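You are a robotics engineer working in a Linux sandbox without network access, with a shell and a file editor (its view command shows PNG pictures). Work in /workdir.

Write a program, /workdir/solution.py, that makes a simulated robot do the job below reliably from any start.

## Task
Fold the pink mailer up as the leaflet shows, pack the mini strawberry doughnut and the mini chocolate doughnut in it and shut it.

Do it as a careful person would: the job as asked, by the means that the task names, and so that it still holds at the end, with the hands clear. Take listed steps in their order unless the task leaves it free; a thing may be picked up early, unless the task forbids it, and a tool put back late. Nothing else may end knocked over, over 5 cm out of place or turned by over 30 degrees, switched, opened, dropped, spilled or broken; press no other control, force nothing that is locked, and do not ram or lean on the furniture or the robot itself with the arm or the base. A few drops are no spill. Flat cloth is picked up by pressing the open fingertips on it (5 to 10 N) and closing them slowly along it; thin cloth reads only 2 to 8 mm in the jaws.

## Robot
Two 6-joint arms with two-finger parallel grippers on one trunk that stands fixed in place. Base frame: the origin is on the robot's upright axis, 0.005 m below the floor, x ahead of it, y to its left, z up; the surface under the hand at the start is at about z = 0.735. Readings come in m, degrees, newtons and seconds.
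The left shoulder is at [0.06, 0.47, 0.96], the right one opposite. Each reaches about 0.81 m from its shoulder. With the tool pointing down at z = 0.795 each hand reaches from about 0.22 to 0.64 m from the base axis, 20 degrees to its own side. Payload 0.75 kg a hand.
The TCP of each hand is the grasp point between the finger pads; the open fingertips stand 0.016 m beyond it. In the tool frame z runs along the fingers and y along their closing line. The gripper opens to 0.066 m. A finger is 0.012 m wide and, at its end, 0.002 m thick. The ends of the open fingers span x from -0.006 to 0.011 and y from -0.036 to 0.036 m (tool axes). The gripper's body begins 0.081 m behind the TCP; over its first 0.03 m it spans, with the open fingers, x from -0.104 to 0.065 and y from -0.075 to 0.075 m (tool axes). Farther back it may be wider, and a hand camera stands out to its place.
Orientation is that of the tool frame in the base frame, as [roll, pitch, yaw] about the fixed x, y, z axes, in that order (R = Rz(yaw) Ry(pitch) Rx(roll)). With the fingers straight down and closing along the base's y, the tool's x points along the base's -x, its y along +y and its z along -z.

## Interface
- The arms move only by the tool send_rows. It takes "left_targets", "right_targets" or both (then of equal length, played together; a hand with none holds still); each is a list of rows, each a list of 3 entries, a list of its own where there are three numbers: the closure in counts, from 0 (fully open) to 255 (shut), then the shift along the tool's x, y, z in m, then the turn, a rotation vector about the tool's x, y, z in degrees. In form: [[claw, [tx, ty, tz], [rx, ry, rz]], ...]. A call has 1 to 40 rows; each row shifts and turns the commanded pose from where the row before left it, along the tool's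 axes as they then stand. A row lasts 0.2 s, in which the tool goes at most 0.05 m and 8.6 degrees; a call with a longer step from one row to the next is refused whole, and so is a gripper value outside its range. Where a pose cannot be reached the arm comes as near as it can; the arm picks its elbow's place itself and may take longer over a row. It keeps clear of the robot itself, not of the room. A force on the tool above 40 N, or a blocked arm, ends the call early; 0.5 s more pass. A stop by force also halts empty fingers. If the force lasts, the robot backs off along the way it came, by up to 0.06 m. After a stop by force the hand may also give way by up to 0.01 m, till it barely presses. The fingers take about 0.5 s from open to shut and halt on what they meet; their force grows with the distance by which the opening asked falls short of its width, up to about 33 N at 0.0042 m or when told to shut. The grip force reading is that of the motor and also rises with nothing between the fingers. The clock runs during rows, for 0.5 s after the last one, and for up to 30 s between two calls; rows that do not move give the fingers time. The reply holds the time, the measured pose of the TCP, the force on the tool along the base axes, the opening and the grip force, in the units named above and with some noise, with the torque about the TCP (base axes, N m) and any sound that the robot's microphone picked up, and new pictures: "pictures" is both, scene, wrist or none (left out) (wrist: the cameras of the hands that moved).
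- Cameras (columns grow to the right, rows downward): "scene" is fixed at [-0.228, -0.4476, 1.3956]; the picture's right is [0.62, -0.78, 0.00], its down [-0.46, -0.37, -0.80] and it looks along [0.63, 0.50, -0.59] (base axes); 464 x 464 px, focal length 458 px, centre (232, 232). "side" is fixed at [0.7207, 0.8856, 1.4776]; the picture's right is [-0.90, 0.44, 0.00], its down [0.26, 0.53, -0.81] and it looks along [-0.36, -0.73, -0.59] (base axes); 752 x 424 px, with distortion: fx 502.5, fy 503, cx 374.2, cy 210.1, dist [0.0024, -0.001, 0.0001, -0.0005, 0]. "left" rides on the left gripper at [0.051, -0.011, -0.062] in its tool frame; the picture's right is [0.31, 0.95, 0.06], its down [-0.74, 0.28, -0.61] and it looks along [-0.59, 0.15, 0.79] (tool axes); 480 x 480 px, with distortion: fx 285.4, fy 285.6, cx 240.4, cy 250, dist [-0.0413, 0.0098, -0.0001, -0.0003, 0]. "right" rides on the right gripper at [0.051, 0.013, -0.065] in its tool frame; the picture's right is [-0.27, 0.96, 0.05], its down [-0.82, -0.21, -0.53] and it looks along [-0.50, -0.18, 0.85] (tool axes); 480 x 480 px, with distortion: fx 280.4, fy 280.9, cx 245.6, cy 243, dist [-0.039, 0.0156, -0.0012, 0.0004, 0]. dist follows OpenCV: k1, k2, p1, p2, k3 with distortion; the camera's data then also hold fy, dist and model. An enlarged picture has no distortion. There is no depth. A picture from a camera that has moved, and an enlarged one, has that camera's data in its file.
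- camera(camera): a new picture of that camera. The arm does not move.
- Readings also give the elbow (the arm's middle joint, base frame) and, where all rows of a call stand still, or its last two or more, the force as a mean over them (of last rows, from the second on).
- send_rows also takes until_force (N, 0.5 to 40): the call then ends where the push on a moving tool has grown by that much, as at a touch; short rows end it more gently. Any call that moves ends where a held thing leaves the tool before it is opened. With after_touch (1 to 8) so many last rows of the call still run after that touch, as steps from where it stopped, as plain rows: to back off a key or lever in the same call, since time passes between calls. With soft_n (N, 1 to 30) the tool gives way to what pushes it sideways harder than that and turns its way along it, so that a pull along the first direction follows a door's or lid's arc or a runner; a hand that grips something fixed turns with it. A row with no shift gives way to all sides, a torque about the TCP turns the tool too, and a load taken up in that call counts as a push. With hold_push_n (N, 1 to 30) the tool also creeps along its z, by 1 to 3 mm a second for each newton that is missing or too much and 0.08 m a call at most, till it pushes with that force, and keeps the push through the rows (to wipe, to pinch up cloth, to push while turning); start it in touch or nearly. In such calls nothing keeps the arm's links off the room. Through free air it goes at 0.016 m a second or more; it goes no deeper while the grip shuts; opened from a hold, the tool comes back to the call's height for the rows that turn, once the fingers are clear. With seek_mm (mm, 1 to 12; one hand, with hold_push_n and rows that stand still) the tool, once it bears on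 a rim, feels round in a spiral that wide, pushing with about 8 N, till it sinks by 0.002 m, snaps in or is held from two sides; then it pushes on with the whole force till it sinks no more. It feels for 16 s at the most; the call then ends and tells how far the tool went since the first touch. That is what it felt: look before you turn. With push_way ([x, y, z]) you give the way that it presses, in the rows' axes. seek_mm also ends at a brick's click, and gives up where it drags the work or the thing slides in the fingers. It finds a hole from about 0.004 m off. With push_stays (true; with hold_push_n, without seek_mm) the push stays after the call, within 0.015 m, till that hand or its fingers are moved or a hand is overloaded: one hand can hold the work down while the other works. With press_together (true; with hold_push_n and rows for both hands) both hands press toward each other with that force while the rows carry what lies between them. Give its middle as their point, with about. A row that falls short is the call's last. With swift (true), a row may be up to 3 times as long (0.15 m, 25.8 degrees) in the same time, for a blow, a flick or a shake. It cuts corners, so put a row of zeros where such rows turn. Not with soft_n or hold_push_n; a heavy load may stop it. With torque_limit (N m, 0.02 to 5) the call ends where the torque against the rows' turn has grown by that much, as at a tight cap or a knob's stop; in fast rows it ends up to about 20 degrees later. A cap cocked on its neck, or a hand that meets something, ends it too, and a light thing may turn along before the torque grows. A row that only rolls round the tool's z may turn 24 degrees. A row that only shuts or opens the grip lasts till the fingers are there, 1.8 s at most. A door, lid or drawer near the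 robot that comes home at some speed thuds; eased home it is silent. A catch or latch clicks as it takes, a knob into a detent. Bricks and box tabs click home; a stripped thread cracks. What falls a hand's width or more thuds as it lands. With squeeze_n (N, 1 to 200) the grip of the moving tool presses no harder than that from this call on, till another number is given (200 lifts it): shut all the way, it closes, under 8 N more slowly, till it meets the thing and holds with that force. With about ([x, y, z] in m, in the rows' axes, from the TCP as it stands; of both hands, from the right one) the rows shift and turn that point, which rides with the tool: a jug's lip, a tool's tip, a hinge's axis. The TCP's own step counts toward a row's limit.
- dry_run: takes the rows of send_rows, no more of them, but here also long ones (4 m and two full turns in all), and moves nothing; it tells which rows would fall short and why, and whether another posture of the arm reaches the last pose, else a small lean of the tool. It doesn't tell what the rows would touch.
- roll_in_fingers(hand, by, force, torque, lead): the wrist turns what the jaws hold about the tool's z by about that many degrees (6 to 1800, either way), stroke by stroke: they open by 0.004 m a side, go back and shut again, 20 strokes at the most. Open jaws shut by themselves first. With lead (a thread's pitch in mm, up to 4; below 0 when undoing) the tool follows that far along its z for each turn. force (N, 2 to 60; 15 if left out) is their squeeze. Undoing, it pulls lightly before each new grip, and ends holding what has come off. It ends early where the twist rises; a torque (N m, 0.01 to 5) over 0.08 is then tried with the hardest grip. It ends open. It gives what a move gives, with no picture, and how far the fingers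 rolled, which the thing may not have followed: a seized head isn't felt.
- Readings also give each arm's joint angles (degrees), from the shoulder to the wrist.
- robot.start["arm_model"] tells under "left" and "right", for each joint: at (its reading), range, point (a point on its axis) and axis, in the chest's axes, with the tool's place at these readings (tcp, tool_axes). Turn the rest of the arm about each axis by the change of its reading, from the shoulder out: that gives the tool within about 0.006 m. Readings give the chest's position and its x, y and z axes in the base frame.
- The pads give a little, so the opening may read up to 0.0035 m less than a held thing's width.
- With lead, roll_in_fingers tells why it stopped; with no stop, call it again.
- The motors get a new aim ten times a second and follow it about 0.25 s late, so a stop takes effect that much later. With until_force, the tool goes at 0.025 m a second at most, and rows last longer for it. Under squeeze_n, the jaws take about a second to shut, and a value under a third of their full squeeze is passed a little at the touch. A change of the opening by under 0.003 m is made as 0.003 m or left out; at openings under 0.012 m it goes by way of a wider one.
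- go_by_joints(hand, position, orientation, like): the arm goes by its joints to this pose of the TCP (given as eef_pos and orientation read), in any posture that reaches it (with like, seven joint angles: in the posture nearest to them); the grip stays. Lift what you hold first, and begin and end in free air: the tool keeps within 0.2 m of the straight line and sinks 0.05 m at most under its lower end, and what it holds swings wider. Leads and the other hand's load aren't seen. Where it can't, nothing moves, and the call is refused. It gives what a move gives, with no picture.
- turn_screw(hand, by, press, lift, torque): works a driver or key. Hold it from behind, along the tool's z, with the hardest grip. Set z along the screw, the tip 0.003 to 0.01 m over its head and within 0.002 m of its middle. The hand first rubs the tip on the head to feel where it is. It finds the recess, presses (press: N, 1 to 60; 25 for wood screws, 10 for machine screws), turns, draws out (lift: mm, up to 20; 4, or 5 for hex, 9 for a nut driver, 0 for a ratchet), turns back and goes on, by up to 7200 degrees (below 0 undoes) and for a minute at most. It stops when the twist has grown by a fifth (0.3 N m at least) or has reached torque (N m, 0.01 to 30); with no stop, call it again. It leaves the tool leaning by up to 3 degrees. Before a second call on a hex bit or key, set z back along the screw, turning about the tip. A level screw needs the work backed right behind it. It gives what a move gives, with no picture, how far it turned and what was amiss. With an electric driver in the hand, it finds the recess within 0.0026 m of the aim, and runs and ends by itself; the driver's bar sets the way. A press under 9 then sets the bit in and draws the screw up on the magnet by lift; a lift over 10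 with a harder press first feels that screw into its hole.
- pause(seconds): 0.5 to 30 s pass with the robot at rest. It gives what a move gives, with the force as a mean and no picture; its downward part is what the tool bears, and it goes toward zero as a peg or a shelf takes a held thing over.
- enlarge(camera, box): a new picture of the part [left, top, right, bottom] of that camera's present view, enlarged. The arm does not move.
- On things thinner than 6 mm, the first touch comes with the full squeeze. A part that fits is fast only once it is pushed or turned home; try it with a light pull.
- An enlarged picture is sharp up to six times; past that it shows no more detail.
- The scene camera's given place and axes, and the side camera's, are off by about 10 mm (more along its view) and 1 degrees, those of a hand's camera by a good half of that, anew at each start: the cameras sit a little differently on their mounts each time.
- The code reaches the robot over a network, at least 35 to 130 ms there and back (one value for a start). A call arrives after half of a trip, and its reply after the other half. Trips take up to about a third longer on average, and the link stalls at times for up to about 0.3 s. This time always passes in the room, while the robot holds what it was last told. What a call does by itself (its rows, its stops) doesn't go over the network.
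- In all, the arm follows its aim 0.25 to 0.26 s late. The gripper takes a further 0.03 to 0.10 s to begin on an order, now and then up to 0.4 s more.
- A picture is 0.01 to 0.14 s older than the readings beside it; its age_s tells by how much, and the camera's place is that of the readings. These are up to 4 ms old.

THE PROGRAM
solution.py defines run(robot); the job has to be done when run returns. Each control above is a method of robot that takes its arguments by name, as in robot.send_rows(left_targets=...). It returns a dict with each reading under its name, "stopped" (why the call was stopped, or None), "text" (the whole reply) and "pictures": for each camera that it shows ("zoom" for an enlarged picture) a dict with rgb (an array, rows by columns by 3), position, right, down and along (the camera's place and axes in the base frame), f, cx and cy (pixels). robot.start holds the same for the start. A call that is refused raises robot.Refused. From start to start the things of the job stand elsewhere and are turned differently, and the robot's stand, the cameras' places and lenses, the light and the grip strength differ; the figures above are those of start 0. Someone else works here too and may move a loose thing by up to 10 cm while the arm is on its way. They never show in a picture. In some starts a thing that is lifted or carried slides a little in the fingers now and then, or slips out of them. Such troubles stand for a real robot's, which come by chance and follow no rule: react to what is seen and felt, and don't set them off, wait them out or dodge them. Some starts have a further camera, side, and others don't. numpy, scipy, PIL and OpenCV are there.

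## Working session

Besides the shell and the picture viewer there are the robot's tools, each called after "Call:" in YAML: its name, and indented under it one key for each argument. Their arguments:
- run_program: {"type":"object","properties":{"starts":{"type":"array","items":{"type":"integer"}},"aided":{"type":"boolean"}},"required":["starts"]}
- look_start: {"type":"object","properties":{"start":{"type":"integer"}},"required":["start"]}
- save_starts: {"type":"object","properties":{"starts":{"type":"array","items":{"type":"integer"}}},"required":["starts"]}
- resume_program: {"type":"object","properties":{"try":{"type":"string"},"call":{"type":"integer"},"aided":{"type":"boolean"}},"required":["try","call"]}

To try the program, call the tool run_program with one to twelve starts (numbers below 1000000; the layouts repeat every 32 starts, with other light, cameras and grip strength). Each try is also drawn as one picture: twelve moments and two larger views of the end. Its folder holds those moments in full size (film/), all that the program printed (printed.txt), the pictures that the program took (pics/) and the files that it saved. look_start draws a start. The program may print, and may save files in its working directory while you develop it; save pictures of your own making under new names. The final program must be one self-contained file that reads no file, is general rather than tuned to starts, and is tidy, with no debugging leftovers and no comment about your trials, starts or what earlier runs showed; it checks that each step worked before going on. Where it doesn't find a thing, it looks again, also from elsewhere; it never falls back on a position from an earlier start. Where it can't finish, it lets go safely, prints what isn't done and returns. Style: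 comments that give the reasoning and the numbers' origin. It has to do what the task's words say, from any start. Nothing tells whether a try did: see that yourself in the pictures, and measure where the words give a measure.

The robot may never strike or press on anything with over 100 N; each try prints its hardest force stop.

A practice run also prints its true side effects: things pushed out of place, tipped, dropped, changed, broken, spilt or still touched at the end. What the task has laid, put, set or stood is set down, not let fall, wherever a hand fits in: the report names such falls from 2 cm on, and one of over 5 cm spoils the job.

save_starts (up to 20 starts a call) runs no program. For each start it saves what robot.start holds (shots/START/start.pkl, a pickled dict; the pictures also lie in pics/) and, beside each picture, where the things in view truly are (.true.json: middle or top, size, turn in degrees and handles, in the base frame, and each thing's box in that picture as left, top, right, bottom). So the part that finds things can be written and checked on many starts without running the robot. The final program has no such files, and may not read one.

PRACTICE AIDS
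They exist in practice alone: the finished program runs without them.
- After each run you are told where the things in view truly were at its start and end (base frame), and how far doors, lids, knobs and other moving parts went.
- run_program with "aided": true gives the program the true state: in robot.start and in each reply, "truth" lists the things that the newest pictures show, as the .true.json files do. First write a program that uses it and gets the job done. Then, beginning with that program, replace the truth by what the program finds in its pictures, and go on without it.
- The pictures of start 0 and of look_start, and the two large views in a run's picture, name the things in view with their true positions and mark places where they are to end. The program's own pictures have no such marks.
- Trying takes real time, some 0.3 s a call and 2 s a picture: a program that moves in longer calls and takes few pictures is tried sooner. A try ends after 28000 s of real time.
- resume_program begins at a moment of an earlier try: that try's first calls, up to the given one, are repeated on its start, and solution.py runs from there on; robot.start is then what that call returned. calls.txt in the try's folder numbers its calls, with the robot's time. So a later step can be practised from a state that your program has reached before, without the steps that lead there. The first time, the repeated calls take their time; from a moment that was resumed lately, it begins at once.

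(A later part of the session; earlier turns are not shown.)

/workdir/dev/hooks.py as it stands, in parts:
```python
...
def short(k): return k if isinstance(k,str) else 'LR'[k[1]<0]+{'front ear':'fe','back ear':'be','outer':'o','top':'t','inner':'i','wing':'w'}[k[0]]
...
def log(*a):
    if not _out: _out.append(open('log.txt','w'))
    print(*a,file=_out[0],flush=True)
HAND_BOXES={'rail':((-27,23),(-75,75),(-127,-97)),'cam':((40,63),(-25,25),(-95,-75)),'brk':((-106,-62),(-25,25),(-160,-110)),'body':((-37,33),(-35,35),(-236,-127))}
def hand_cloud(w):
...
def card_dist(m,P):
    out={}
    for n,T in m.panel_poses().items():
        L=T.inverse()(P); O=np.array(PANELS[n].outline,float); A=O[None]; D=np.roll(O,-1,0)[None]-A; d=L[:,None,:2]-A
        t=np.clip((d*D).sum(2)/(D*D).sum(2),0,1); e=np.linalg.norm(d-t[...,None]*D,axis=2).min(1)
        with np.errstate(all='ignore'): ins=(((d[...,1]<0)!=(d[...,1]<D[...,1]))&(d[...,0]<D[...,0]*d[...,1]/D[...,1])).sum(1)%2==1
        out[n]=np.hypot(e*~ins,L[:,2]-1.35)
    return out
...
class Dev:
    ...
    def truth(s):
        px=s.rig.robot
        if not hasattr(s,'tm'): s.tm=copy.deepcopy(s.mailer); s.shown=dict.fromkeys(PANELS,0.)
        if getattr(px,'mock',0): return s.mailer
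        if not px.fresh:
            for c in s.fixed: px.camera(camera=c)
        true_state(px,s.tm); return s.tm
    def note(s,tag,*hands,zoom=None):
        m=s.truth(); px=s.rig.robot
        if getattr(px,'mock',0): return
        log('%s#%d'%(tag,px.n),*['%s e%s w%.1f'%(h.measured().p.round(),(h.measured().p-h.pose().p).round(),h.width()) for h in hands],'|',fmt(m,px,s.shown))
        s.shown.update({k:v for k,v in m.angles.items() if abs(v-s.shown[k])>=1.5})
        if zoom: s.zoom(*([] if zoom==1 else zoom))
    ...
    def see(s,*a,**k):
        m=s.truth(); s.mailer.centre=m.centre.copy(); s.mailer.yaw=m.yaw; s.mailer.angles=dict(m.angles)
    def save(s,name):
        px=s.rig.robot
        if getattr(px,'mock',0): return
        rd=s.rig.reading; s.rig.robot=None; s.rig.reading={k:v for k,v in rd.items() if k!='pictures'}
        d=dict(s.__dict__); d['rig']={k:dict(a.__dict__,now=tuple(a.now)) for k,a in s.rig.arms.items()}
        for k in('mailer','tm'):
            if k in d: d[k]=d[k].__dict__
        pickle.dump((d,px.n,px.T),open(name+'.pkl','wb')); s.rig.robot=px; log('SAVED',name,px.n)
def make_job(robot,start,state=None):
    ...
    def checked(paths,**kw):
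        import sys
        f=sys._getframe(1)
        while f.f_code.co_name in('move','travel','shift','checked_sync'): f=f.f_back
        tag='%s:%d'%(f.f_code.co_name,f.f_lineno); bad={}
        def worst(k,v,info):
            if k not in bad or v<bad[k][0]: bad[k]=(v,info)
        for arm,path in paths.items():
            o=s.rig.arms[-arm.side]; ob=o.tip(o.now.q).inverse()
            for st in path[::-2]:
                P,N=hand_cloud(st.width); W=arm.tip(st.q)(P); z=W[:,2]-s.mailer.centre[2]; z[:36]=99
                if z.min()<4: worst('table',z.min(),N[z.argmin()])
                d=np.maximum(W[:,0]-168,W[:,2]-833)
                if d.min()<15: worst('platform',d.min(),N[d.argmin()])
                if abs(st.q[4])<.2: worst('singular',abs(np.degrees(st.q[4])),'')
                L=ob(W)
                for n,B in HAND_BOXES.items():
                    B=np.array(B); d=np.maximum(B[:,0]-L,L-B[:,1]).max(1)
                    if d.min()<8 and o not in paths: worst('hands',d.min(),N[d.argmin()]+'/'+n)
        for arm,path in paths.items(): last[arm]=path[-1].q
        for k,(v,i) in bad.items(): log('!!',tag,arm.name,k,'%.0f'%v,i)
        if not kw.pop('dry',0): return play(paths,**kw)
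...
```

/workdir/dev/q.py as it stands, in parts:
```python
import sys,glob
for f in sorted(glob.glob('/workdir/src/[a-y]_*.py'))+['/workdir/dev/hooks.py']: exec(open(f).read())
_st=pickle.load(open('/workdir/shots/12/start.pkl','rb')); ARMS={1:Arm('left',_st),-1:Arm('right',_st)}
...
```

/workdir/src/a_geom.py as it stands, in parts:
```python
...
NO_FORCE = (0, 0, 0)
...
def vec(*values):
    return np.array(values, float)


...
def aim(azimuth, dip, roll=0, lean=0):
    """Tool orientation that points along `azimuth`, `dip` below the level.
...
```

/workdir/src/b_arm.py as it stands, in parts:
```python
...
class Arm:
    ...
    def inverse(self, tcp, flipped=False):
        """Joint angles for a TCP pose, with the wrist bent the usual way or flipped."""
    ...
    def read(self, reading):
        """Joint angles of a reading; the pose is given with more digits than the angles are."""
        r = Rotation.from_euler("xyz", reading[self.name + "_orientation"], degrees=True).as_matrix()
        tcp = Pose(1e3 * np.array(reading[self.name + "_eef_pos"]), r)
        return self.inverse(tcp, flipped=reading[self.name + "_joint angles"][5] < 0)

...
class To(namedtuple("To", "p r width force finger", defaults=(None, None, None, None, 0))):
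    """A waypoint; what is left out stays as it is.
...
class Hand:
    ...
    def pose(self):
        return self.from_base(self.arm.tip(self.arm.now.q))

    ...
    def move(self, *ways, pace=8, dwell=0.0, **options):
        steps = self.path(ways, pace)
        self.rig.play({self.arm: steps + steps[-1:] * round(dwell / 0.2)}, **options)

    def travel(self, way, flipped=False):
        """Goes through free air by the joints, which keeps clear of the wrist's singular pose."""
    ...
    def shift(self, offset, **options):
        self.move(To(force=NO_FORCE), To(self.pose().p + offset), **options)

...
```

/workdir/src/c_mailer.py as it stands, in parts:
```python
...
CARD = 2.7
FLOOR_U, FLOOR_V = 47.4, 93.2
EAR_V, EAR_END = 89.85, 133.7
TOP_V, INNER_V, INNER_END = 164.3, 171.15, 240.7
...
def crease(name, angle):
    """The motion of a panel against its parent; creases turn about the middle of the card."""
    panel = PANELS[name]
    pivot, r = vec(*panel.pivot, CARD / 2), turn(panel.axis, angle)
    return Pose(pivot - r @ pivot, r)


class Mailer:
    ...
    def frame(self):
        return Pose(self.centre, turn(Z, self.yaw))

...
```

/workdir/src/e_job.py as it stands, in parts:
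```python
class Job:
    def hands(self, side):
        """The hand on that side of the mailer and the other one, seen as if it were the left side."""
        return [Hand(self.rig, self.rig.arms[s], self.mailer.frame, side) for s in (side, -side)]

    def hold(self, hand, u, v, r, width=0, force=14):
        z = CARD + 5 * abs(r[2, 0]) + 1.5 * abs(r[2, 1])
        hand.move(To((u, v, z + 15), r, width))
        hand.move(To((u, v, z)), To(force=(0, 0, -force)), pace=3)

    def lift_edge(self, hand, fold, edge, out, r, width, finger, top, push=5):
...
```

View /workdir/pics/m.png

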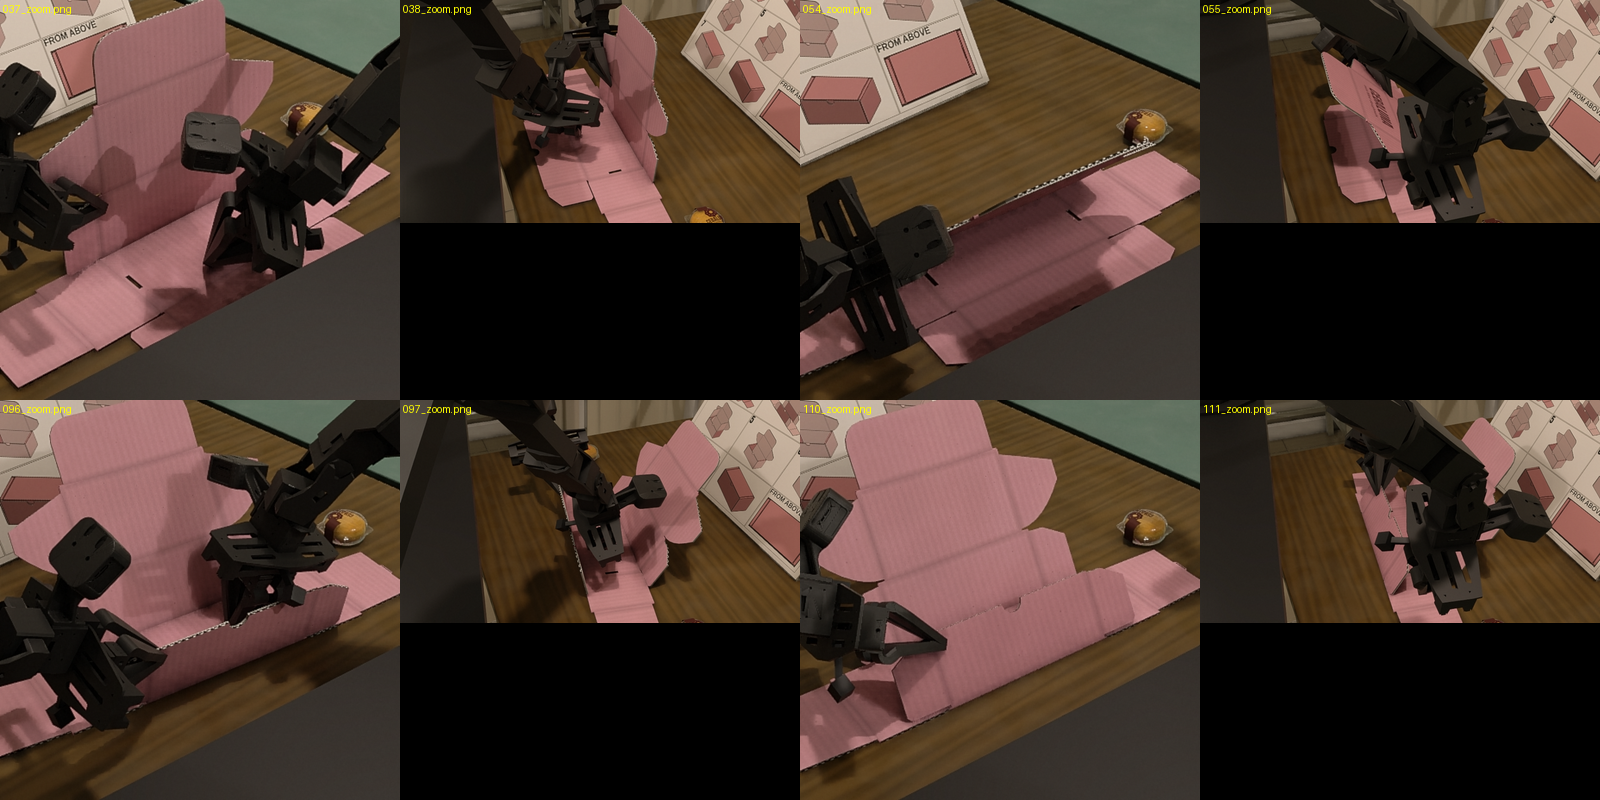

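```bash
cd /workdir && python3 - <<'E'
s=open('dev/hooks.py').read()
s=s.replace('''        f=sys._getframe(1)
''','''        f=sys._getframe(1); free=f.f_code.co_name!='move'
''')
s=s.replace('''                L=ob(W)
''','''                k=P[:,2]<(-20 if free else -70); k&=free|~np.char.startswith(N,'fing')
                for n,d in card_dist(s.mailer,W[k]).items():
                    if d.min()<6 and (free or short(n) in('lid','flap','Lw','Rw')): worst('card',d.min(),short(n)+'/'+N[k][d.argmin()])
                L=ob(W)
''')
s=s.replace("'cam':((40,63),(-25,25),(-95,-75))","'cam':((42,63),(-22,22),(-97,-77))")
open('dev/hooks.py','w').write(s)
E
cat > dev/h2.py <<'E'
def G(wall,b,w=0,k=1,back=0,g=28):
    s=1 if wall=='back' else -1
    T=crease(wall,b); r=T.r@aim(-90-s*g,0,-s*90)
    return To(T((s*(FLOOR_U+58),79 if s>0 else 74,CARD/2))-back*r[:,2],r,w,-2*k*Z)
def park(h):
    p=h.pose(); h.move(To(force=NO_FORCE),To(p.p-p.r[:,2]*70),pace=15); p=h.pose(); sg=np.sign(p.p[1]) if abs(p.p[1])>100 else -np.sign(p.r[1,2])
    h.move(To((min(p.p[0],20),sg*240,max(p.p[2],120))),pace=25)
def raise_wall(j,wall,side):
    near,far=j.hands(side); s=1 if wall=='back' else -1; ear=(wall+' ear',1)
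    u,v,r=(-28,20,aim(35,55,-20)) if wall=='back' else (5,-10,aim(90,65,90))
    far.travel(To((u,v,90),r,0)); j.hold(far,u,v,r,0 if s>0 else 0)
    r=aim(-90,85,-90)
    if near.arm.now.q[4]<0: near.travel(To((s*80,240,120),r,30))
    near.travel(To((s*80,150,70),r,30,finger=1))
    j.lift_edge(near,lambda a:crease(ear,a),(s*80,EAR_END),(0,1),r,30,1,56); near.shift((0,80,70),pace=20); j.note('rest'); j.see()
    def W(b,v=88,k=1,z=0,rr=55):
        T=crease(wall,b); az=-90-(0 if s>0 else 15*max(0,1-b/60))
        return To(T((s*(FLOOR_U+rr),v,z)),aim(az,np.interp(b,(0,45,90),(28,20,22)),-s*(90-b*.65)),66,T.r@Z*min(b/8,2.6)*k,s)
    near.travel(W(0,205,z=70),flipped=True)
    near.move(W(0,145,z=12),pace=15); near.move(W(0,142,z=2),W(0,93,z=2),pace=5)
    near.move(W(10),W(20),W(30),pace=4)
    near.move(W(45),W(60),W(75)); j.note('up',near); j.mailer.angles[wall]=85
    g=G(wall,85); F=crease(wall,85).r@Z*2.5
    near.move(To(g.p,g.r,66,F,s),To(g.p,g.r,8,F,s)); near.move(g,dwell=.6); j.note('grip',near)
    far.shift((0,0,20)); far.move(To((u,-30,110)),pace=20); far.travel(To((-20,-240,130),aim(90,70,90)))
def release(j,near,wall,b):
    near.move(To(width=40),dwell=.4); j.mailer.angles[wall]=b; park(near); j.note('rest'); j.see()
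def overfold(j,near,wall,peak,b0=90,g=28):
    near.move(*[G(wall,b,g=g) for b in np.linspace(b0,peak,9)],dwell=6); j.note('over',near)
    near.move(*[G(wall,b,k=(b-80)/50,g=g) for b in np.linspace(peak,80,6)]); release(j,near,wall,78)
def walls(j,side):
    near,far=j.hands(side)
    raise_wall(j,'back',side)
    j.see(); keep=near.pose(); j.mailer.centre[:2]=380,0; j.mailer.yaw=0; near.move(To(keep.p,keep.r)); j.note('carried',near)
    near.move(*[G('back',b,k=(b-50)/35) for b in (75,62,50)]); release(j,near,'back',48)
    raise_wall(j,'front',side); overfold(j,near,'front',137)
    b=max(j.mailer.angles['back'],50)
    near.travel(G('back',b,50,0,150),flipped=True); near.move(G('back',b,50,0)); near.move(G('back',b),dwell=.8); j.note('grip',near); j.mailer.angles['back']=0
    overfold(j,near,'back',137,b); j.save('walls')
def hold_front(j,far):
    b=j.mailer.angles['front']
    H=lambda b,w,back=0,F=NO_FORCE:To(crease('front',b)((-FLOOR_U-52,-48,CARD/2))-back*aim(90,55,0,90-b)[:,2],aim(90,55,0,90-b),w,F)
    if far.arm.now.q[4]<0: far.travel(To((-60,-240,140),aim(90,55),40))
    else: far.travel(To((-60,-200,140),aim(90,55),40))
    far.travel(H(b,40,70)); far.move(H(b,40)); far.move(H(b,0),dwell=.8); far.move(H(88,0,0,(0,0,-10))); j.note('held',far); j.see()
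def ear(j,side,wall,peak=156):
    near,far=j.hands(side); s=1 if wall=='back' else -1; b=j.mailer.angles[wall]
    def E(a,k=1,d=35,off=0):
        T=crease(wall,b)*crease((wall+' ear',1),a); c=np.radians(a)
        return To(T((s*(FLOOR_U+14),EAR_V+d,-5*abs(np.cos(c))-1.3*np.sin(c)-off)),aim(-90+s*(5+a/10),38,-s*90),0,T.r@Z*1.6*k)
    e=E(0,0,120,12)
    near.travel(To(e.p+(0,30,70),e.r,0),flipped=True); near.move(e,E(0,0,50,10),pace=20); near.move(E(0,0,35,8),E(0,0))
    near.move(*[E(a) for a in np.linspace(10,90,7)],pace=6); j.note('ear',near)
    near.move(*[E(a) for a in np.linspace(100,peak,6)],pace=6,dwell=5); j.note('over',near,zoom=1)
    near.move(*[E(a,(a-90)/70) for a in np.linspace(peak,90,5)]); j.mailer.angles[wall+' ear',side]=88; park(near); j.note('rest'); j.see()
def ears(j,side):
    near,far=j.hands(side); hold_front(j,far); ear(j,side,'back'); ear(j,side,'front')
def exp(j):
    walls(j,1); ears(j,1); j.save('ears1')
E
(cat dev/h2.py; echo "def run(robot): dev_run(exp,robot,12)") | dev/mk
```

```text
!! walls:581 left card 3 Lw/rail
!! overfold:576 left table 3 rail
!! overfold:576 left table 3 rail
!! ear:601 left card 5 Lw/cam
!! ear:602 left card 5 Lw/cam
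```

Call:
run_program:
  starts: [12]
  aided: true

```text
start 12: the program ran to its end; ended at 262 s after 141 calls; force stops 0; side effects: gift front is still touched; picture: runs/041_start12/film.png
truly, at the start (base frame, m): pink mailer middle [0.35, -0.019, 0.722], turned -85.0 degrees; mini strawberry doughnut middle [0.432, 0.297, 0.735], turned 90.0 degrees; pink mailer inside top [0.354, -0.019, 0.723], turned -85.0 degrees; mini chocolate doughnut middle [0.451, -0.253, 0.735], turned 1.0 degrees; pink mailer right outer wall middle [0.36, -0.148, 0.722], turned to -0.0 degrees (shut 90.0, open 0.0); pink mailer right front ear middle [0.278, -0.136, 0.722], turned to -0.0 degrees (shut 90.0, open 0.0); pink mailer right wall top middle [0.363, -0.186, 0.722], turned to -0.0 degrees (shut 90.0, open 0.0); pink mailer right inner wall middle [0.366, -0.224, 0.722], turned to -0.0 degrees (shut 90.0, open 0.0); pink mailer left inner wall middle [0.333, 0.186, 0.722], turned to -0.0 degrees (shut 90.0, open 0.0); pink mailer left wall top middle [0.336, 0.148, 0.722], turned to -0.0 degrees (shut 90.0, open 0.0); pink mailer right back ear middle [0.44, -0.123, 0.722], turned to 0.0 degrees (shut 90.0, open 0.0); pink mailer left outer wall middle [0.339, 0.11, 0.722], turned to -0.0 degrees (shut 90.0, open 0.0); pink mailer front wall middle [0.267, -0.026, 0.722], turned to -0.0 degrees (shut 90.0, open 0.0); pink mailer left front ear middle [0.26, 0.085, 0.722], turned to -0.0 degrees (shut 90.0, open 0.0); pink mailer left back ear middle [0.422, 0.098, 0.722], turned to 0.0 degrees (shut 90.0, open 0.0); pink mailer back wall middle [0.433, -0.012, 0.722], turned to -0.0 degrees (shut 90.0, open 0.0)
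truly, at the end (base frame, m): pink mailer middle [0.384, -0.006, 0.722], turned -91.0 degrees; mini strawberry doughnut middle [0.428, 0.248, 0.736], turned 24.0 degrees; pink mailer inside top [0.388, -0.006, 0.723], turned -91.0 degrees; mini chocolate doughnut middle [0.451, -0.253, 0.735], turned 1.0 degrees; pink mailer front wall middle [0.336, -0.004, 0.757], turned to 88.3 degrees (shut 90.0, open 0.0); pink mailer right front ear middle [0.333, -0.115, 0.756], turned to -1.1 degrees (shut 90.0, open 0.0); pink mailer right outer wall middle [0.381, -0.135, 0.722], turned to 0.4 degrees (shut 90.0, open 0.0); pink mailer back wall middle [0.446, -0.007, 0.755], turned to 67.6 degrees (shut 90.0, open 0.0); pink mailer right back ear middle [0.442, -0.118, 0.753], turned to -1.2 degrees (shut 90.0, open 0.0); pink mailer left inner wall middle [0.39, 0.2, 0.722], turned to -0.2 degrees (shut 90.0, open 0.0); pink mailer right wall top middle [0.38, -0.173, 0.722], turned to 0.1 degrees (shut 90.0, open 0.0); pink mailer left front ear middle [0.359, 0.083, 0.756], turned to 95.7 degrees (shut 90.0, open 0.0); pink mailer left wall top middle [0.389, 0.162, 0.722], turned to 0.2 degrees (shut 90.0, open 0.0); pink mailer right lid wing middle [0.473, -0.116, 0.829], turned to 0.0 degrees (shut 90.0, open 0.0); pink mailer lid middle [0.476, -0.008, 0.83], turned to 0.1 degrees (shut 90.0, open 0.0); pink mailer right inner wall middle [0.379, -0.211, 0.723], turned to -0.0 degrees (shut 90.0, open 0.0)
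truly, parts that move: pink mailer right outer wall turns from 90 (shut) to 0 (open) degrees: -0 at the start, -0 to 0.7 on the way, 0.4 at the end; pink mailer right front ear turns from 90 (shut) to 0 (open) degrees: -0 at the start, -1.1 to -0 on the way, -1.1 at the end; pink mailer right wall top turns from 90 (shut) to 0 (open) degrees: -0 at the start, -0 to 0.1 on the way, 0.1 at the end; pink mailer right inner wall turns from 90 (shut) to 0 (open) degrees: -0 at the start, -0 to -0 on the way, -0 at the end; pink mailer left inner wall turns from 90 (shut) to 0 (open) degrees: -0 at the start, -0.2 to -0 on the way, -0.2 at the end; pink mailer left wall top turns from 90 (shut) to 0 (open) degrees: -0 at the start, -0 to 1.2 on the way, 0.2 at the end; pink mailer right back ear turns from 90 (shut) to 0 (open) degrees: 0 at the start, -1.2 to 0 on the way, -1.2 at the end; pink mailer left outer wall turns from 90 (shut) to 0 (open) degrees: -0 at the start, -0 to 0.7 on the way, 0 at the end
```

```bash
cd /workdir && dev/last
```

```text
/workdir/runs/041_start12
lift#12 [81 104 33] e[1 5 -3] w31.1 | (349.7 -18.9 4.4) Lbe=47
rest#16 | (349.7 -19.0 4.3) Lbe=20
up#23 [42 83 73] e[4 3 -2] w66.1 | (349.3 -18.7 4.4) tilt1 back=71 Lbe=26
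grip#27 [52 80 58] e[-0 1 -1] w2.2 | (349.2 -18.3 4.7) back=85 Lbe=6
!! walls:581 left card 0 Lw/rail
carried#36 [52 79 57] e[-2 0 -2] w2.2 | (375.6 -0.5 -0.5) back=83
rest#42 | (379.7 0.7 -0.1) Lbe=13
!! raise_wall:558 right card 1 flap/brk
!! hold:392 right card 0 lid/brk
!! hold:393 right card 0 lid/brk
lift#53 [-81 101 36] e[-1 2 -1] w30.8 | (380.1 -0.0 0.0) back=42 Lfe=52
rest#57 | (380.1 -0.0 0.0) Lfe=23
up#64 [-38 82 68] e[0 2 -6] w66.1 | (382.2 -0.8 -1.2) front=70 Lfe=28
grip#68 [-51 75 57] e[2 1 -2] w2.5 | (382.7 -0.7 -1.7) front=81 Lfe=7
!! overfold:576 left table 3 rail
over#76 [-4 74 41] e[1 -0 -0] w2.5 | (381.8 -0.7 -0.7) front=135 Lfe=-0
rest#82 | (381.6 -2.0 -0.2) Lfe=9
grip#88 [87 78 46] e[2 -1 1] w2.5 | (375.6 -3.9 0.6) back=45 Lbe=8
!! overfold:576 left table 3 rail
over#92 [5 77 44] e[0 -2 3] w2.0 | (385.1 -4.7 -0.3) front=76 back=137 Lbe=-5
rest#98 | (384.1 -4.0 -0.3) Lbe=4
SAVED walls 98
!! hold_front:592 right singular 10 
!! hold_front:592 right card 0 Rw/cam
!! hold_front:592 right singular 10 
!! hold_front:592 right card 0 Rw/cam
!! hold_front:592 right card 0 Rw/cam
held#107 [-51 -47 53] e[-2 1 -0] w2.2 | (384.3 -4.8 -1.2) front=88 back=77
ear#114 [16 92 23] e[-0 -1 0] w0.0 | (383.2 -4.5 -0.7) Lbe=94
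over#117 [33 62 19] e[2 1 -0] w0.0 | (383.6 -4.7 -0.9) back=68 Lbe=153
rest#124 | (383.5 -5.0 -0.9) 
ear#131 [-12 91 16] e[0 -1 -0] w0.0 | (384.4 -5.6 -1.5) Lfe=94 Lbe=90
over#134 [-30 60 15] e[-3 -0 -1] w0.0 | (384.4 -5.6 -1.5) Lfe=163
rest#141 | (384.4 -5.7 -1.5) Lfe=96
SAVED ears1 141
```

```bash
cd /workdir
cat > dev/h3.py <<'E'
Tin=lambda o,t,i:crease(('outer',1),o)*crease(('top',1),t)*crease(('inner',1),i)
def roll(j,side,lean=18):
    near,far=j.hands(side)
    r=aim(-90,84,-90); near.travel(To((0,275,120),r,66,finger=1)); near.travel(To((20,255,60),r,66,finger=1))
    j.lift_edge(near,lambda a:Tin(0,a/2,a/2),(25,INNER_END),(0,1),r,66,1,70); j.note('rest'); j.see()
    def S(o,t,s,el,w=0,f=0):
        T=Tin(o,min(t/2,14),t-min(t/2,14))
        return To(T((0,INNER_V+s,-1)),aim(-90,el,-90,lean*(o>50)),w,T.r@Z*f,-1)
    near.move(To((0,250,70)),To((0,255,30),aim(-90,42,-90),0),To((0,250,6)),To((0,222,6)))
    near.move(S(25,15,42,35),S(45,30,40,25),S(55,40,40,25,66,1)); j.note('up',near)
    near.move(S(70,55,40,28,66,2),S(85,70,40,40,66,2)); j.note('up',near)
    near.move(S(90,95,40,45,64,2)); j.note('up',near,zoom=1)
    near.move(S(90,112,40,55,50,2),S(90,130,42,65,41,2),pace=4); j.note('up',near)
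    near.move(S(90,150,44,80,30,2),pace=4); j.note('up',near); j.save('rolled')
    near.move(To((0,85,22),aim(-90,92,-90,lean),24,NO_FORCE),pace=4); j.note('deep',near)
    near.move(To((0,89.8,22),width=0),pace=1,dwell=1); j.note('pinch',near,zoom=1); j.save('pinched')
    near.move(To(width=20),dwell=1); j.note('open',near)
    near.move(To(width=40),dwell=1); j.note('open',near,zoom=1)
def exp(j):
    roll(j,1)
E
(cat dev/h2.py dev/h3.py; echo "def run(robot): dev_run(exp,robot,12,'041_start12/ears1')") | dev/mk
```

```text
!! roll:619 left singular 11 
```

Call:
resume_program:
  try: "041_start12"
  call: 141
  aided: true

```text
start 12: the program ran to its end; ended at 272 s after 6 calls; force stops 1, the hardest at 42 N; side effects: gift front is still touched; mini strawberry is still touched; picture: runs/042_start12/film.png
truly, at the start (base frame, m): pink mailer middle [0.35, -0.019, 0.722], turned -85.0 degrees; mini strawberry doughnut middle [0.432, 0.297, 0.735], turned 90.0 degrees; pink mailer inside top [0.354, -0.019, 0.723], turned -85.0 degrees; mini chocolate doughnut middle [0.451, -0.253, 0.735], turned 1.0 degrees; pink mailer right outer wall middle [0.36, -0.148, 0.722], turned to -0.0 degrees (shut 90.0, open 0.0); pink mailer right front ear middle [0.278, -0.136, 0.722], turned to -0.0 degrees (shut 90.0, open 0.0); pink mailer right wall top middle [0.363, -0.186, 0.722], turned to -0.0 degrees (shut 90.0, open 0.0); pink mailer right inner wall middle [0.366, -0.224, 0.722], turned to -0.0 degrees (shut 90.0, open 0.0); pink mailer left inner wall middle [0.333, 0.186, 0.722], turned to -0.0 degrees (shut 90.0, open 0.0); pink mailer left wall top middle [0.336, 0.148, 0.722], turned to -0.0 degrees (shut 90.0, open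 0.0); pink mailer right back ear middle [0.44, -0.123, 0.722], turned to 0.0 degrees (shut 90.0, open 0.0); pink mailer left outer wall middle [0.339, 0.11, 0.722], turned to -0.0 degrees (shut 90.0, open 0.0); pink mailer front wall middle [0.267, -0.026, 0.722], turned to -0.0 degrees (shut 90.0, open 0.0); pink mailer left front ear middle [0.26, 0.085, 0.722], turned to -0.0 degrees (shut 90.0, open 0.0); pink mailer left back ear middle [0.422, 0.098, 0.722], turned to 0.0 degrees (shut 90.0, open 0.0); pink mailer back wall middle [0.433, -0.012, 0.722], turned to -0.0 degrees (shut 90.0, open 0.0)
truly, at the end (base frame, m): pink mailer middle [0.387, -0.009, 0.722], turned -93.0 degrees; mini strawberry doughnut middle [0.439, 0.243, 0.737], turned 25.0 degrees; pink mailer inside top [0.391, -0.009, 0.723], turned -93.0 degrees; mini chocolate doughnut middle [0.451, -0.253, 0.735], turned 1.0 degrees; pink mailer left inner wall middle [0.399, 0.196, 0.722], turned to 0.0 degrees (shut 90.0, open 0.0); pink mailer front wall middle [0.339, -0.006, 0.757], turned to 89.1 degrees (shut 90.0, open 0.0); pink mailer right front ear middle [0.332, -0.117, 0.756], turned to -1.1 degrees (shut 90.0, open 0.0); pink mailer left wall top middle [0.397, 0.159, 0.722], turned to -0.0 degrees (shut 90.0, open 0.0); pink mailer left outer wall middle [0.395, 0.12, 0.722], turned to 0.0 degrees (shut 90.0, open 0.0); pink mailer right outer wall middle [0.379, -0.138, 0.722], turned to 0.3 degrees (shut 90.0, open 0.0); pink mailer back wall middle [0.448, -0.012, 0.755], turned to 67.7 degrees (shut 90.0, open 0.0); pink mailer right back ear middle [0.441, -0.123, 0.753], turned to -1.2 degrees (shut 90.0, open 0.0); pink mailer left back ear middle [0.433, 0.078,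 0.761], turned to 90.1 degrees (shut 90.0, open 0.0); pink mailer right wall top middle [0.377, -0.176, 0.722], turned to 0.1 degrees (shut 90.0, open 0.0); pink mailer left front ear middle [0.365, 0.08, 0.756], turned to 95.7 degrees (shut 90.0, open 0.0); pink mailer left lid wing middle [0.484, 0.093, 0.829], turned to 1.1 degrees (shut 90.0, open 0.0)
truly, parts that move: pink mailer right outer wall turns from 90 (shut) to 0 (open) degrees: -0 at the start, -0 to 0.7 on the way, 0.3 at the end; pink mailer right front ear turns from 90 (shut) to 0 (open) degrees: -0 at the start, -1.1 to -0 on the way, -1.1 at the end; pink mailer right wall top turns from 90 (shut) to 0 (open) degrees: -0 at the start, -0 to 0.1 on the way, 0.1 at the end; pink mailer right inner wall turns from 90 (shut) to 0 (open) degrees: -0 at the start, -0 to -0 on the way, -0 at the end; pink mailer left inner wall turns from 90 (shut) to 0 (open) degrees: -0 at the start, -0.2 to -0 on the way, 0 at the end; pink mailer left wall top turns from 90 (shut) to 0 (open) degrees: -0 at the start, -0 to 1.2 on the way, -0 at the end; pink mailer right back ear turns from 90 (shut) to 0 (open) degrees: 0 at the start, -1.2 to 0 on the way, -1.2 at the end; pink mailer left outer wall turns from 90 (shut) to 0 (open) degrees: -0 at the start, -0 to 0.7 on the way, 0 at the end
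```

```bash
cd /workdir && dev/last 3 500
```

```text
/workdir/runs/042_start12
 >>#146 stopped in row 2 (left hand): the force on the tool passed its limit at 42 N (the readings are from after the stop); the commanded pose is now the measured one
play:218 < checked:536 < move:281 < lift_edge:399 < roll:611 < exp:626 Trouble('a move was cut short: stopped in row 2 (left hand): the force on the tool passed its limit at 42 N (the readings are from after the stop); the commanded pose is now the measured one')
```

View /workdir/pics/top.png

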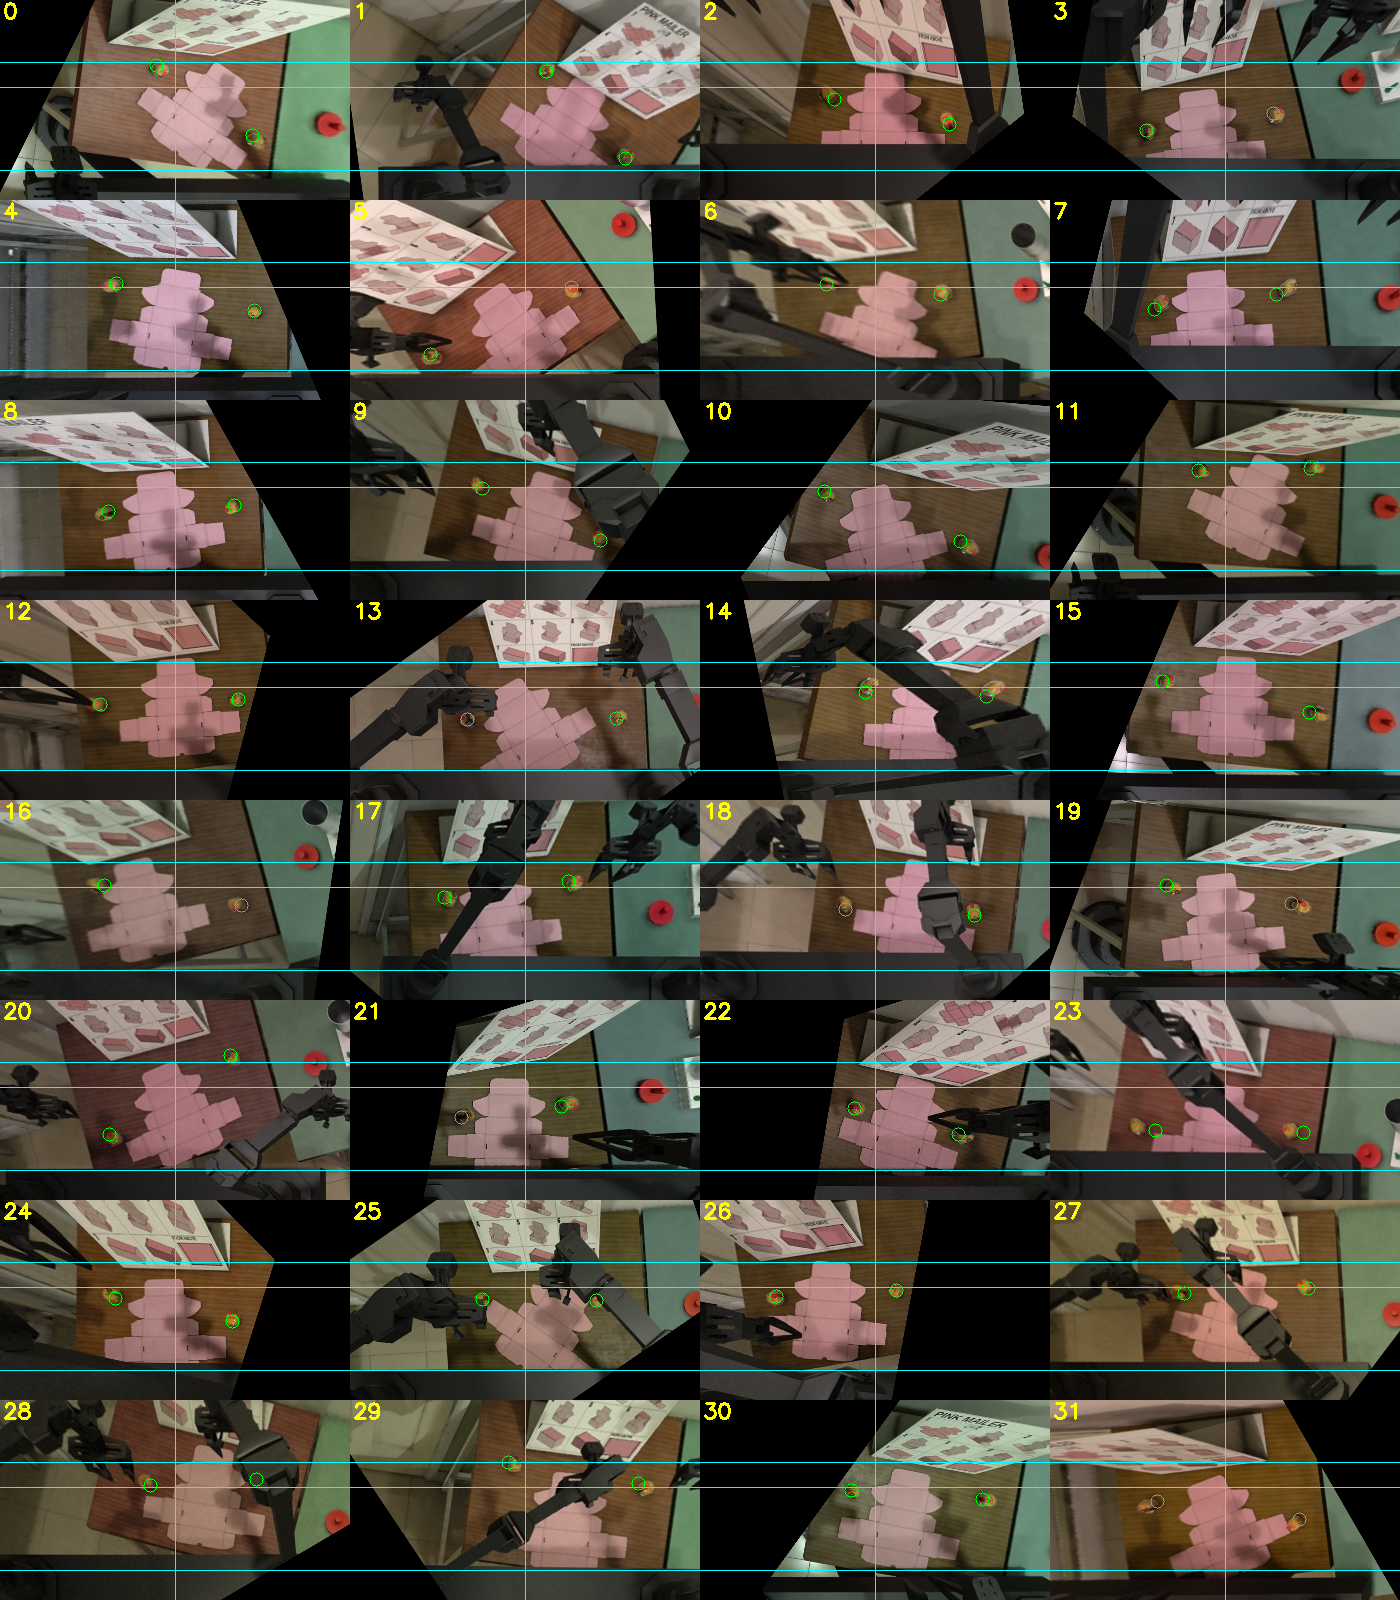

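```bash
cd /workdir && cat dev/top.py | head -12; python3 - <<'E'
import json,glob,numpy as np
for s in range(32):
    T={}
    for f in glob.glob(f'shots/{s}/pics/*.true.json'):
        for t in json.load(open(f))['things']: T[t['name']]=t
    o=''
    for n,t in T.items():
        if n=='pink mailer' or not n.startswith('pink mailer '): o+=' %s(%d,%d%s)'%(n.split()[-2][:2] if 'dough' in n else n[:4],t['centre'][0]*1e3,t['centre'][1]*1e3,'' if 'dough' in n else ',%d'%(t['yaw']+90))
    print(s,o)
E
```

```text
import pickle,json,sys,numpy as np,cv2
def proj(c,P):
    d=(P-c['position'])@np.column_stack([c['right'],c['down'],c['along']]); z=np.maximum(d[...,2],1e-3)
    return (d[...,0]/z*c['f']+c['cx']).astype('f4'),(d[...,1]/z*c['f']+c['cy']).astype('f4')
T=[]
for s in range(32):
    st=pickle.load(open(f'shots/{s}/start.pkl','rb')); P=st['pictures']
    th={}
    for cn in P:
        for t in json.load(open(f'shots/{s}/pics/000_{cn}.true.json'))['things']: th[t['name']]=t
    m=th['pink mailer']; zt=m['foot_top_z'][0]
    X,Y=np.meshgrid(np.arange(.85,.05,-.004),np.arange(.7,-.7,-.004),indexing='ij'); W=np.stack([X,Y,X*0+zt],-1)
0  pink(350,-71,-34) st(587,73) ch(308,-310)
1  pink(270,-129,-33) st(216,-402) ch(564,-88) leaf(557,-368,-32)
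2  pink(271,-44,-1) st(351,-298) ch(452,161)
3  pink(233,80,8) st(396,-195) ch(330,315)
4  pink(300,21,-10) st(514,235) ch(407,-319)
5  pink(275,15,35) st(501,-188) ch(234,379) leaf(612,282,37)
6  pink(280,17,-19) st(472,-260) ch(510,193)
7  pink(278,76,6) st(412,283) ch(473,-208)
8  pink(291,38,8) st(428,-237) ch(403,265)
9  pink(274,-39,-17) st(289,-301) ch(495,172) leaf(681,-86,-14)
10  pink(242,-35,14) st(286,-340) ch(485,202) leaf(643,-198,-14)
11  pink(353,-76,-25) st(578,-342) ch(568,105)
12  pink(350,-19,5) st(432,297) ch(451,-253)
13  pink(266,-44,29) st(371,231) ch(377,-366)
14  pink(274,-198,-5) st(462,-446) ch(479,36)
15  pink(348,-14,-4) st(525,249) ch(400,-338)
16  pink(341,99,13) st(430,-265) ch(509,283)
17  pink(315,110,8) st(522,-174) ch(459,320)
18  pink(320,-154,-9) st(387,-396) ch(414,118)
19  pink(285,27,6) st(436,-265) ch(507,232)
20  pink(348,-13,23) st(312,261) ch(628,-222) hopp(609,-552,19)
21  pink(250,77,-1) st(424,-146) ch(378,255)
22  pink(275,-93,-17) st(418,84) ch(313,-335) leaf(645,-153,-12)
23  pink(231,-11,-9) st(321,-313) ch(330,278)
24  pink(252,43,2) st(363,-232) ch(454,239)
25  pink(289,-44,-35) st(447,-284) ch(452,170)
26  pink(337,201,-5) st(464,395) ch(488,-86)
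27  pink(306,-38,-15) st(498,-334) ch(477,163)
28  pink(379,-125,-10) st(507,100) ch(533,-326)
29  pink(302,-149,-5) st(516,-454) ch(602,64)
30  pink(295,-91,-11) st(453,-432) ch(488,95)
31  pink(281,-32,21) st(371,-299) ch(443,271)
```

```bash
cd /workdir && cat >> dev/h2.py <<'E'
def nut(j,side):
    px=j.rig.robot
    if px.mock: return vec(60,260,0)
    j.truth(); P=[j.mailer.frame().inverse()(1e3*np.array(t['centre']))*(1,side,0) for n,t in px.T.items() if 'doughnut' in n]
    return max(P,key=lambda p:p[1])
def pick(j,near,p,r):
    near.travel(To(p+110*Z,r,66)); near.move(To(p+45*Z,r,66),pace=20); near.move(To(p+5*Z),pace=6); near.move(To(width=0),dwell=2,squeeze_n=3); j.note('picked',near)
def aside(j,side,to=(110,245,0)):
    near,far=j.hands(side); p=nut(j,side); to=vec(*to)
    pick(j,near,p,aim(-90,90,-90)); near.move(To(p+17*Z),To(to+17*Z),To(to+5*Z)); near.move(To(width=66),dwell=.6,squeeze_n=200); near.move(To(to+110*Z),pace=15)
    log('nut',p,nut(j,side))
E
sed -i 's/^    roll(j,1)$/    j.hands(1)[0].travel(To((0,275,120),aim(-90,84,-90))); aside(j,1); j.save("aside"); roll(j,1)/' dev/h3.py
(cat dev/h2.py dev/h3.py; echo "def run(robot): dev_run(exp,robot,12,'041_start12/ears1')") | dev/mk
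```

```text
nut [ 60. 260.   0.] [ 60. 260.   0.]
!! roll:630 left singular 11 
```

Call:
resume_program:
  try: "041_start12"
  call: 141
  aided: true

```text
start 12: the program ran to its end; ended at 336 s after 63 calls; force stops 0; side effects: gift front is still touched; gift left inner is still touched; picture: runs/043_start12/film.png
truly, at the start (base frame, m): pink mailer middle [0.35, -0.019, 0.722], turned -85.0 degrees; mini strawberry doughnut middle [0.432, 0.297, 0.735], turned 90.0 degrees; pink mailer inside top [0.354, -0.019, 0.723], turned -85.0 degrees; mini chocolate doughnut middle [0.451, -0.253, 0.735], turned 1.0 degrees; pink mailer right outer wall middle [0.36, -0.148, 0.722], turned to -0.0 degrees (shut 90.0, open 0.0); pink mailer right front ear middle [0.278, -0.136, 0.722], turned to -0.0 degrees (shut 90.0, open 0.0); pink mailer right wall top middle [0.363, -0.186, 0.722], turned to -0.0 degrees (shut 90.0, open 0.0); pink mailer right inner wall middle [0.366, -0.224, 0.722], turned to -0.0 degrees (shut 90.0, open 0.0); pink mailer left inner wall middle [0.333, 0.186, 0.722], turned to -0.0 degrees (shut 90.0, open 0.0); pink mailer left wall top middle [0.336, 0.148, 0.722], turned to -0.0 degrees (shut 90.0, open 0.0); pink mailer right back ear middle [0.44, -0.123, 0.722], turned to 0.0 degrees (shut 90.0, open 0.0); pink mailer left outer wall middle [0.339, 0.11, 0.722], turned to -0.0 degrees (shut 90.0, open 0.0); pink mailer front wall middle [0.267, -0.026, 0.722], turned to -0.0 degrees (shut 90.0, open 0.0); pink mailer left front ear middle [0.26, 0.085, 0.722], turned to -0.0 degrees (shut 90.0, open 0.0); pink mailer left back ear middle [0.422, 0.098, 0.722], turned to 0.0 degrees (shut 90.0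, open 0.0); pink mailer back wall middle [0.433, -0.012, 0.722], turned to -0.0 degrees (shut 90.0, open 0.0)
truly, at the end (base frame, m): pink mailer middle [0.386, -0.008, 0.722], turned -92.0 degrees; mini strawberry doughnut middle [0.502, 0.236, 0.735], turned 22.0 degrees; pink mailer inside top [0.39, -0.008, 0.723], turned -92.0 degrees; mini chocolate doughnut middle [0.451, -0.253, 0.735], turned 1.0 degrees; pink mailer left outer wall middle [0.389, 0.085, 0.758], turned to 89.6 degrees (shut 90.0, open 0.0); pink mailer left inner wall middle [0.389, 0.071, 0.764], turned to 118.2 degrees (shut 90.0, open 0.0); pink mailer left front ear middle [0.362, 0.083, 0.756], turned to 89.4 degrees (shut 90.0, open 0.0); pink mailer left wall top middle [0.389, 0.083, 0.795], turned to 46.0 degrees (shut 90.0, open 0.0); pink mailer left back ear middle [0.431, 0.08, 0.761], turned to 90.0 degrees (shut 90.0, open 0.0); pink mailer front wall middle [0.338, -0.006, 0.757], turned to 89.2 degrees (shut 90.0, open 0.0); pink mailer right front ear middle [0.333, -0.117, 0.756], turned to -1.1 degrees (shut 90.0, open 0.0); pink mailer right outer wall middle [0.381, -0.137, 0.722], turned to 0.3 degrees (shut 90.0, open 0.0); pink mailer back wall middle [0.447, -0.011, 0.755], turned to 67.1 degrees (shut 90.0, open 0.0); pink mailer left lid wing middle [0.482, 0.096, 0.829], turned to 1.1 degrees (shut 90.0, open 0.0); pink mailer right back ear middle [0.442, -0.121, 0.753], turned to -1.1 degrees (shut 90.0, open 0.0); pink mailer right wall top middle [0.379, -0.176, 0.722], turned to 0.1 degrees (shut 90.0, open 0.0)
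truly, parts that move: pink mailer right outer wall turns from 90 (shut) to 0 (open) degrees: -0 at the start, -0 to 0.4 on the way, 0.3 at the end; pink mailer right front ear turns from 90 (shut) to 0 (open) degrees: -0 at the start, -1.1 to -0 on the way, -1.1 at the end; pink mailer right wall top turns from 90 (shut) to 0 (open) degrees: -0 at the start, -0 to 0.1 on the way, 0.1 at the end; pink mailer right inner wall turns from 90 (shut) to 0 (open) degrees: -0 at the start, -0 to -0 on the way, -0 at the end; pink mailer left inner wall turns from 90 (shut) to 0 (open) degrees: -0 at the start, -0.2 to 141 on the way, 118.2 at the end; pink mailer left wall top turns from 90 (shut) to 0 (open) degrees: -0 at the start, -0.5 to 58.8 on the way, 46 at the end; pink mailer right back ear turns from 90 (shut) to 0 (open) degrees: 0 at the start, -1.2 to 0 on the way, -1.1 at the end; pink mailer left outer wall turns from 90 (shut) to 0 (open) degrees: -0 at the start, -0 to 90.4 on the way, 89.6 at the end
```

```bash
cd /workdir && dev/last 3 500
```

```text
/workdir/runs/043_start12
picked#151 [39 252 5] e[2 -2 -0] w58.2 | (384.4 -5.6 -1.5) 
nut [36.9 254.7 0] [111.2 244.7 0]
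SAVED aside 156
lift#164 [25 163 70] e[-0 1 -2] w66.1 | (384.5 -6.6 -1.6) front=89 Lt=10 Li=59
rest#167 | (384.5 -6.6 -1.6) Lt=-0 Li=27
up#171 [10 149 76] e[1 -0 -1] w65.5 | (384.6 -6.5 -1.6) Lo=41 Lt=12 Li=58
up#174 [7 84 74] e[-1 -1 -0] w65.8 | (384.6 -6.6 -1.7) Lo=79 Li=69
up#177 [7 76 55] e[-0 2 -2] w65.5 | (384.5 -6.7 -1.6) Lo=85 Li=90
!! roll:630 left singular 11 
up#182 [3 79 43] e[0 3 -2] w42.0 | (384.6 -6.5 -1.5) Lfe=93 Lo=87 Lt=9 Li=124
up#185 [2 83 39] e[1 1 -0] w28.6 | (384.6 -6.6 -1.5) Lfe=90 Lo=90 Li=141
SAVED rolled 185
 >>#186 stopped in row 6 (left hand): the held thing left the tool; the commanded pose is now the measured one
deep#189 [1 83 25] e[-0 -0 -0] w25.5 | (384.7 -6.6 -1.4) Lt=29 Li=133
 >>#190 stopped in row 4 (left hand): the held thing left the tool; the commanded pose is now the measured one
pinch#194 [3 89 24] e[3 -1 2] w8.4 | (385.6 -7.9 -2.2) Lt=59 Li=121
SAVED pinched 196
open#199 [3 89 24] e[3 -0 2] w20.4 | (385.5 -8.0 -2.2) Lt=53
open#202 [2 90 24] e[2 1 2] w40.6 | (385.5 -7.9 -2.2) Lt=46 Li=118
```

```bash
cd /workdir && cat > dev/x.py <<'E'
def exp(j):
    near,far=j.hands(1)
    near.move(To(width=14),dwell=.4)
    for sq,z in((6,16),(12,10)):
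        near.move(To(width=0),dwell=1.6,squeeze_n=sq); j.note('sq',near)
        near.move(To(force=(0,0,-2*sq)),To((0,89.8,z)),pace=2,dwell=2); j.note('down',near)
        near.move(To(force=NO_FORCE,width=14),dwell=.6); j.note('loose',near)
    j.save('down')
    near.move(To(width=40),dwell=1,squeeze_n=200); j.note('open',near)
    near.shift(-near.pose().r[:,2]*90); j.note('out',near,zoom=1)
E
(cat dev/h2.py dev/h3.py dev/x.py; echo "def run(robot): dev_run(exp,robot,12,'043_start12/pinched')") | dev/mk
```

```text
(no output)
```

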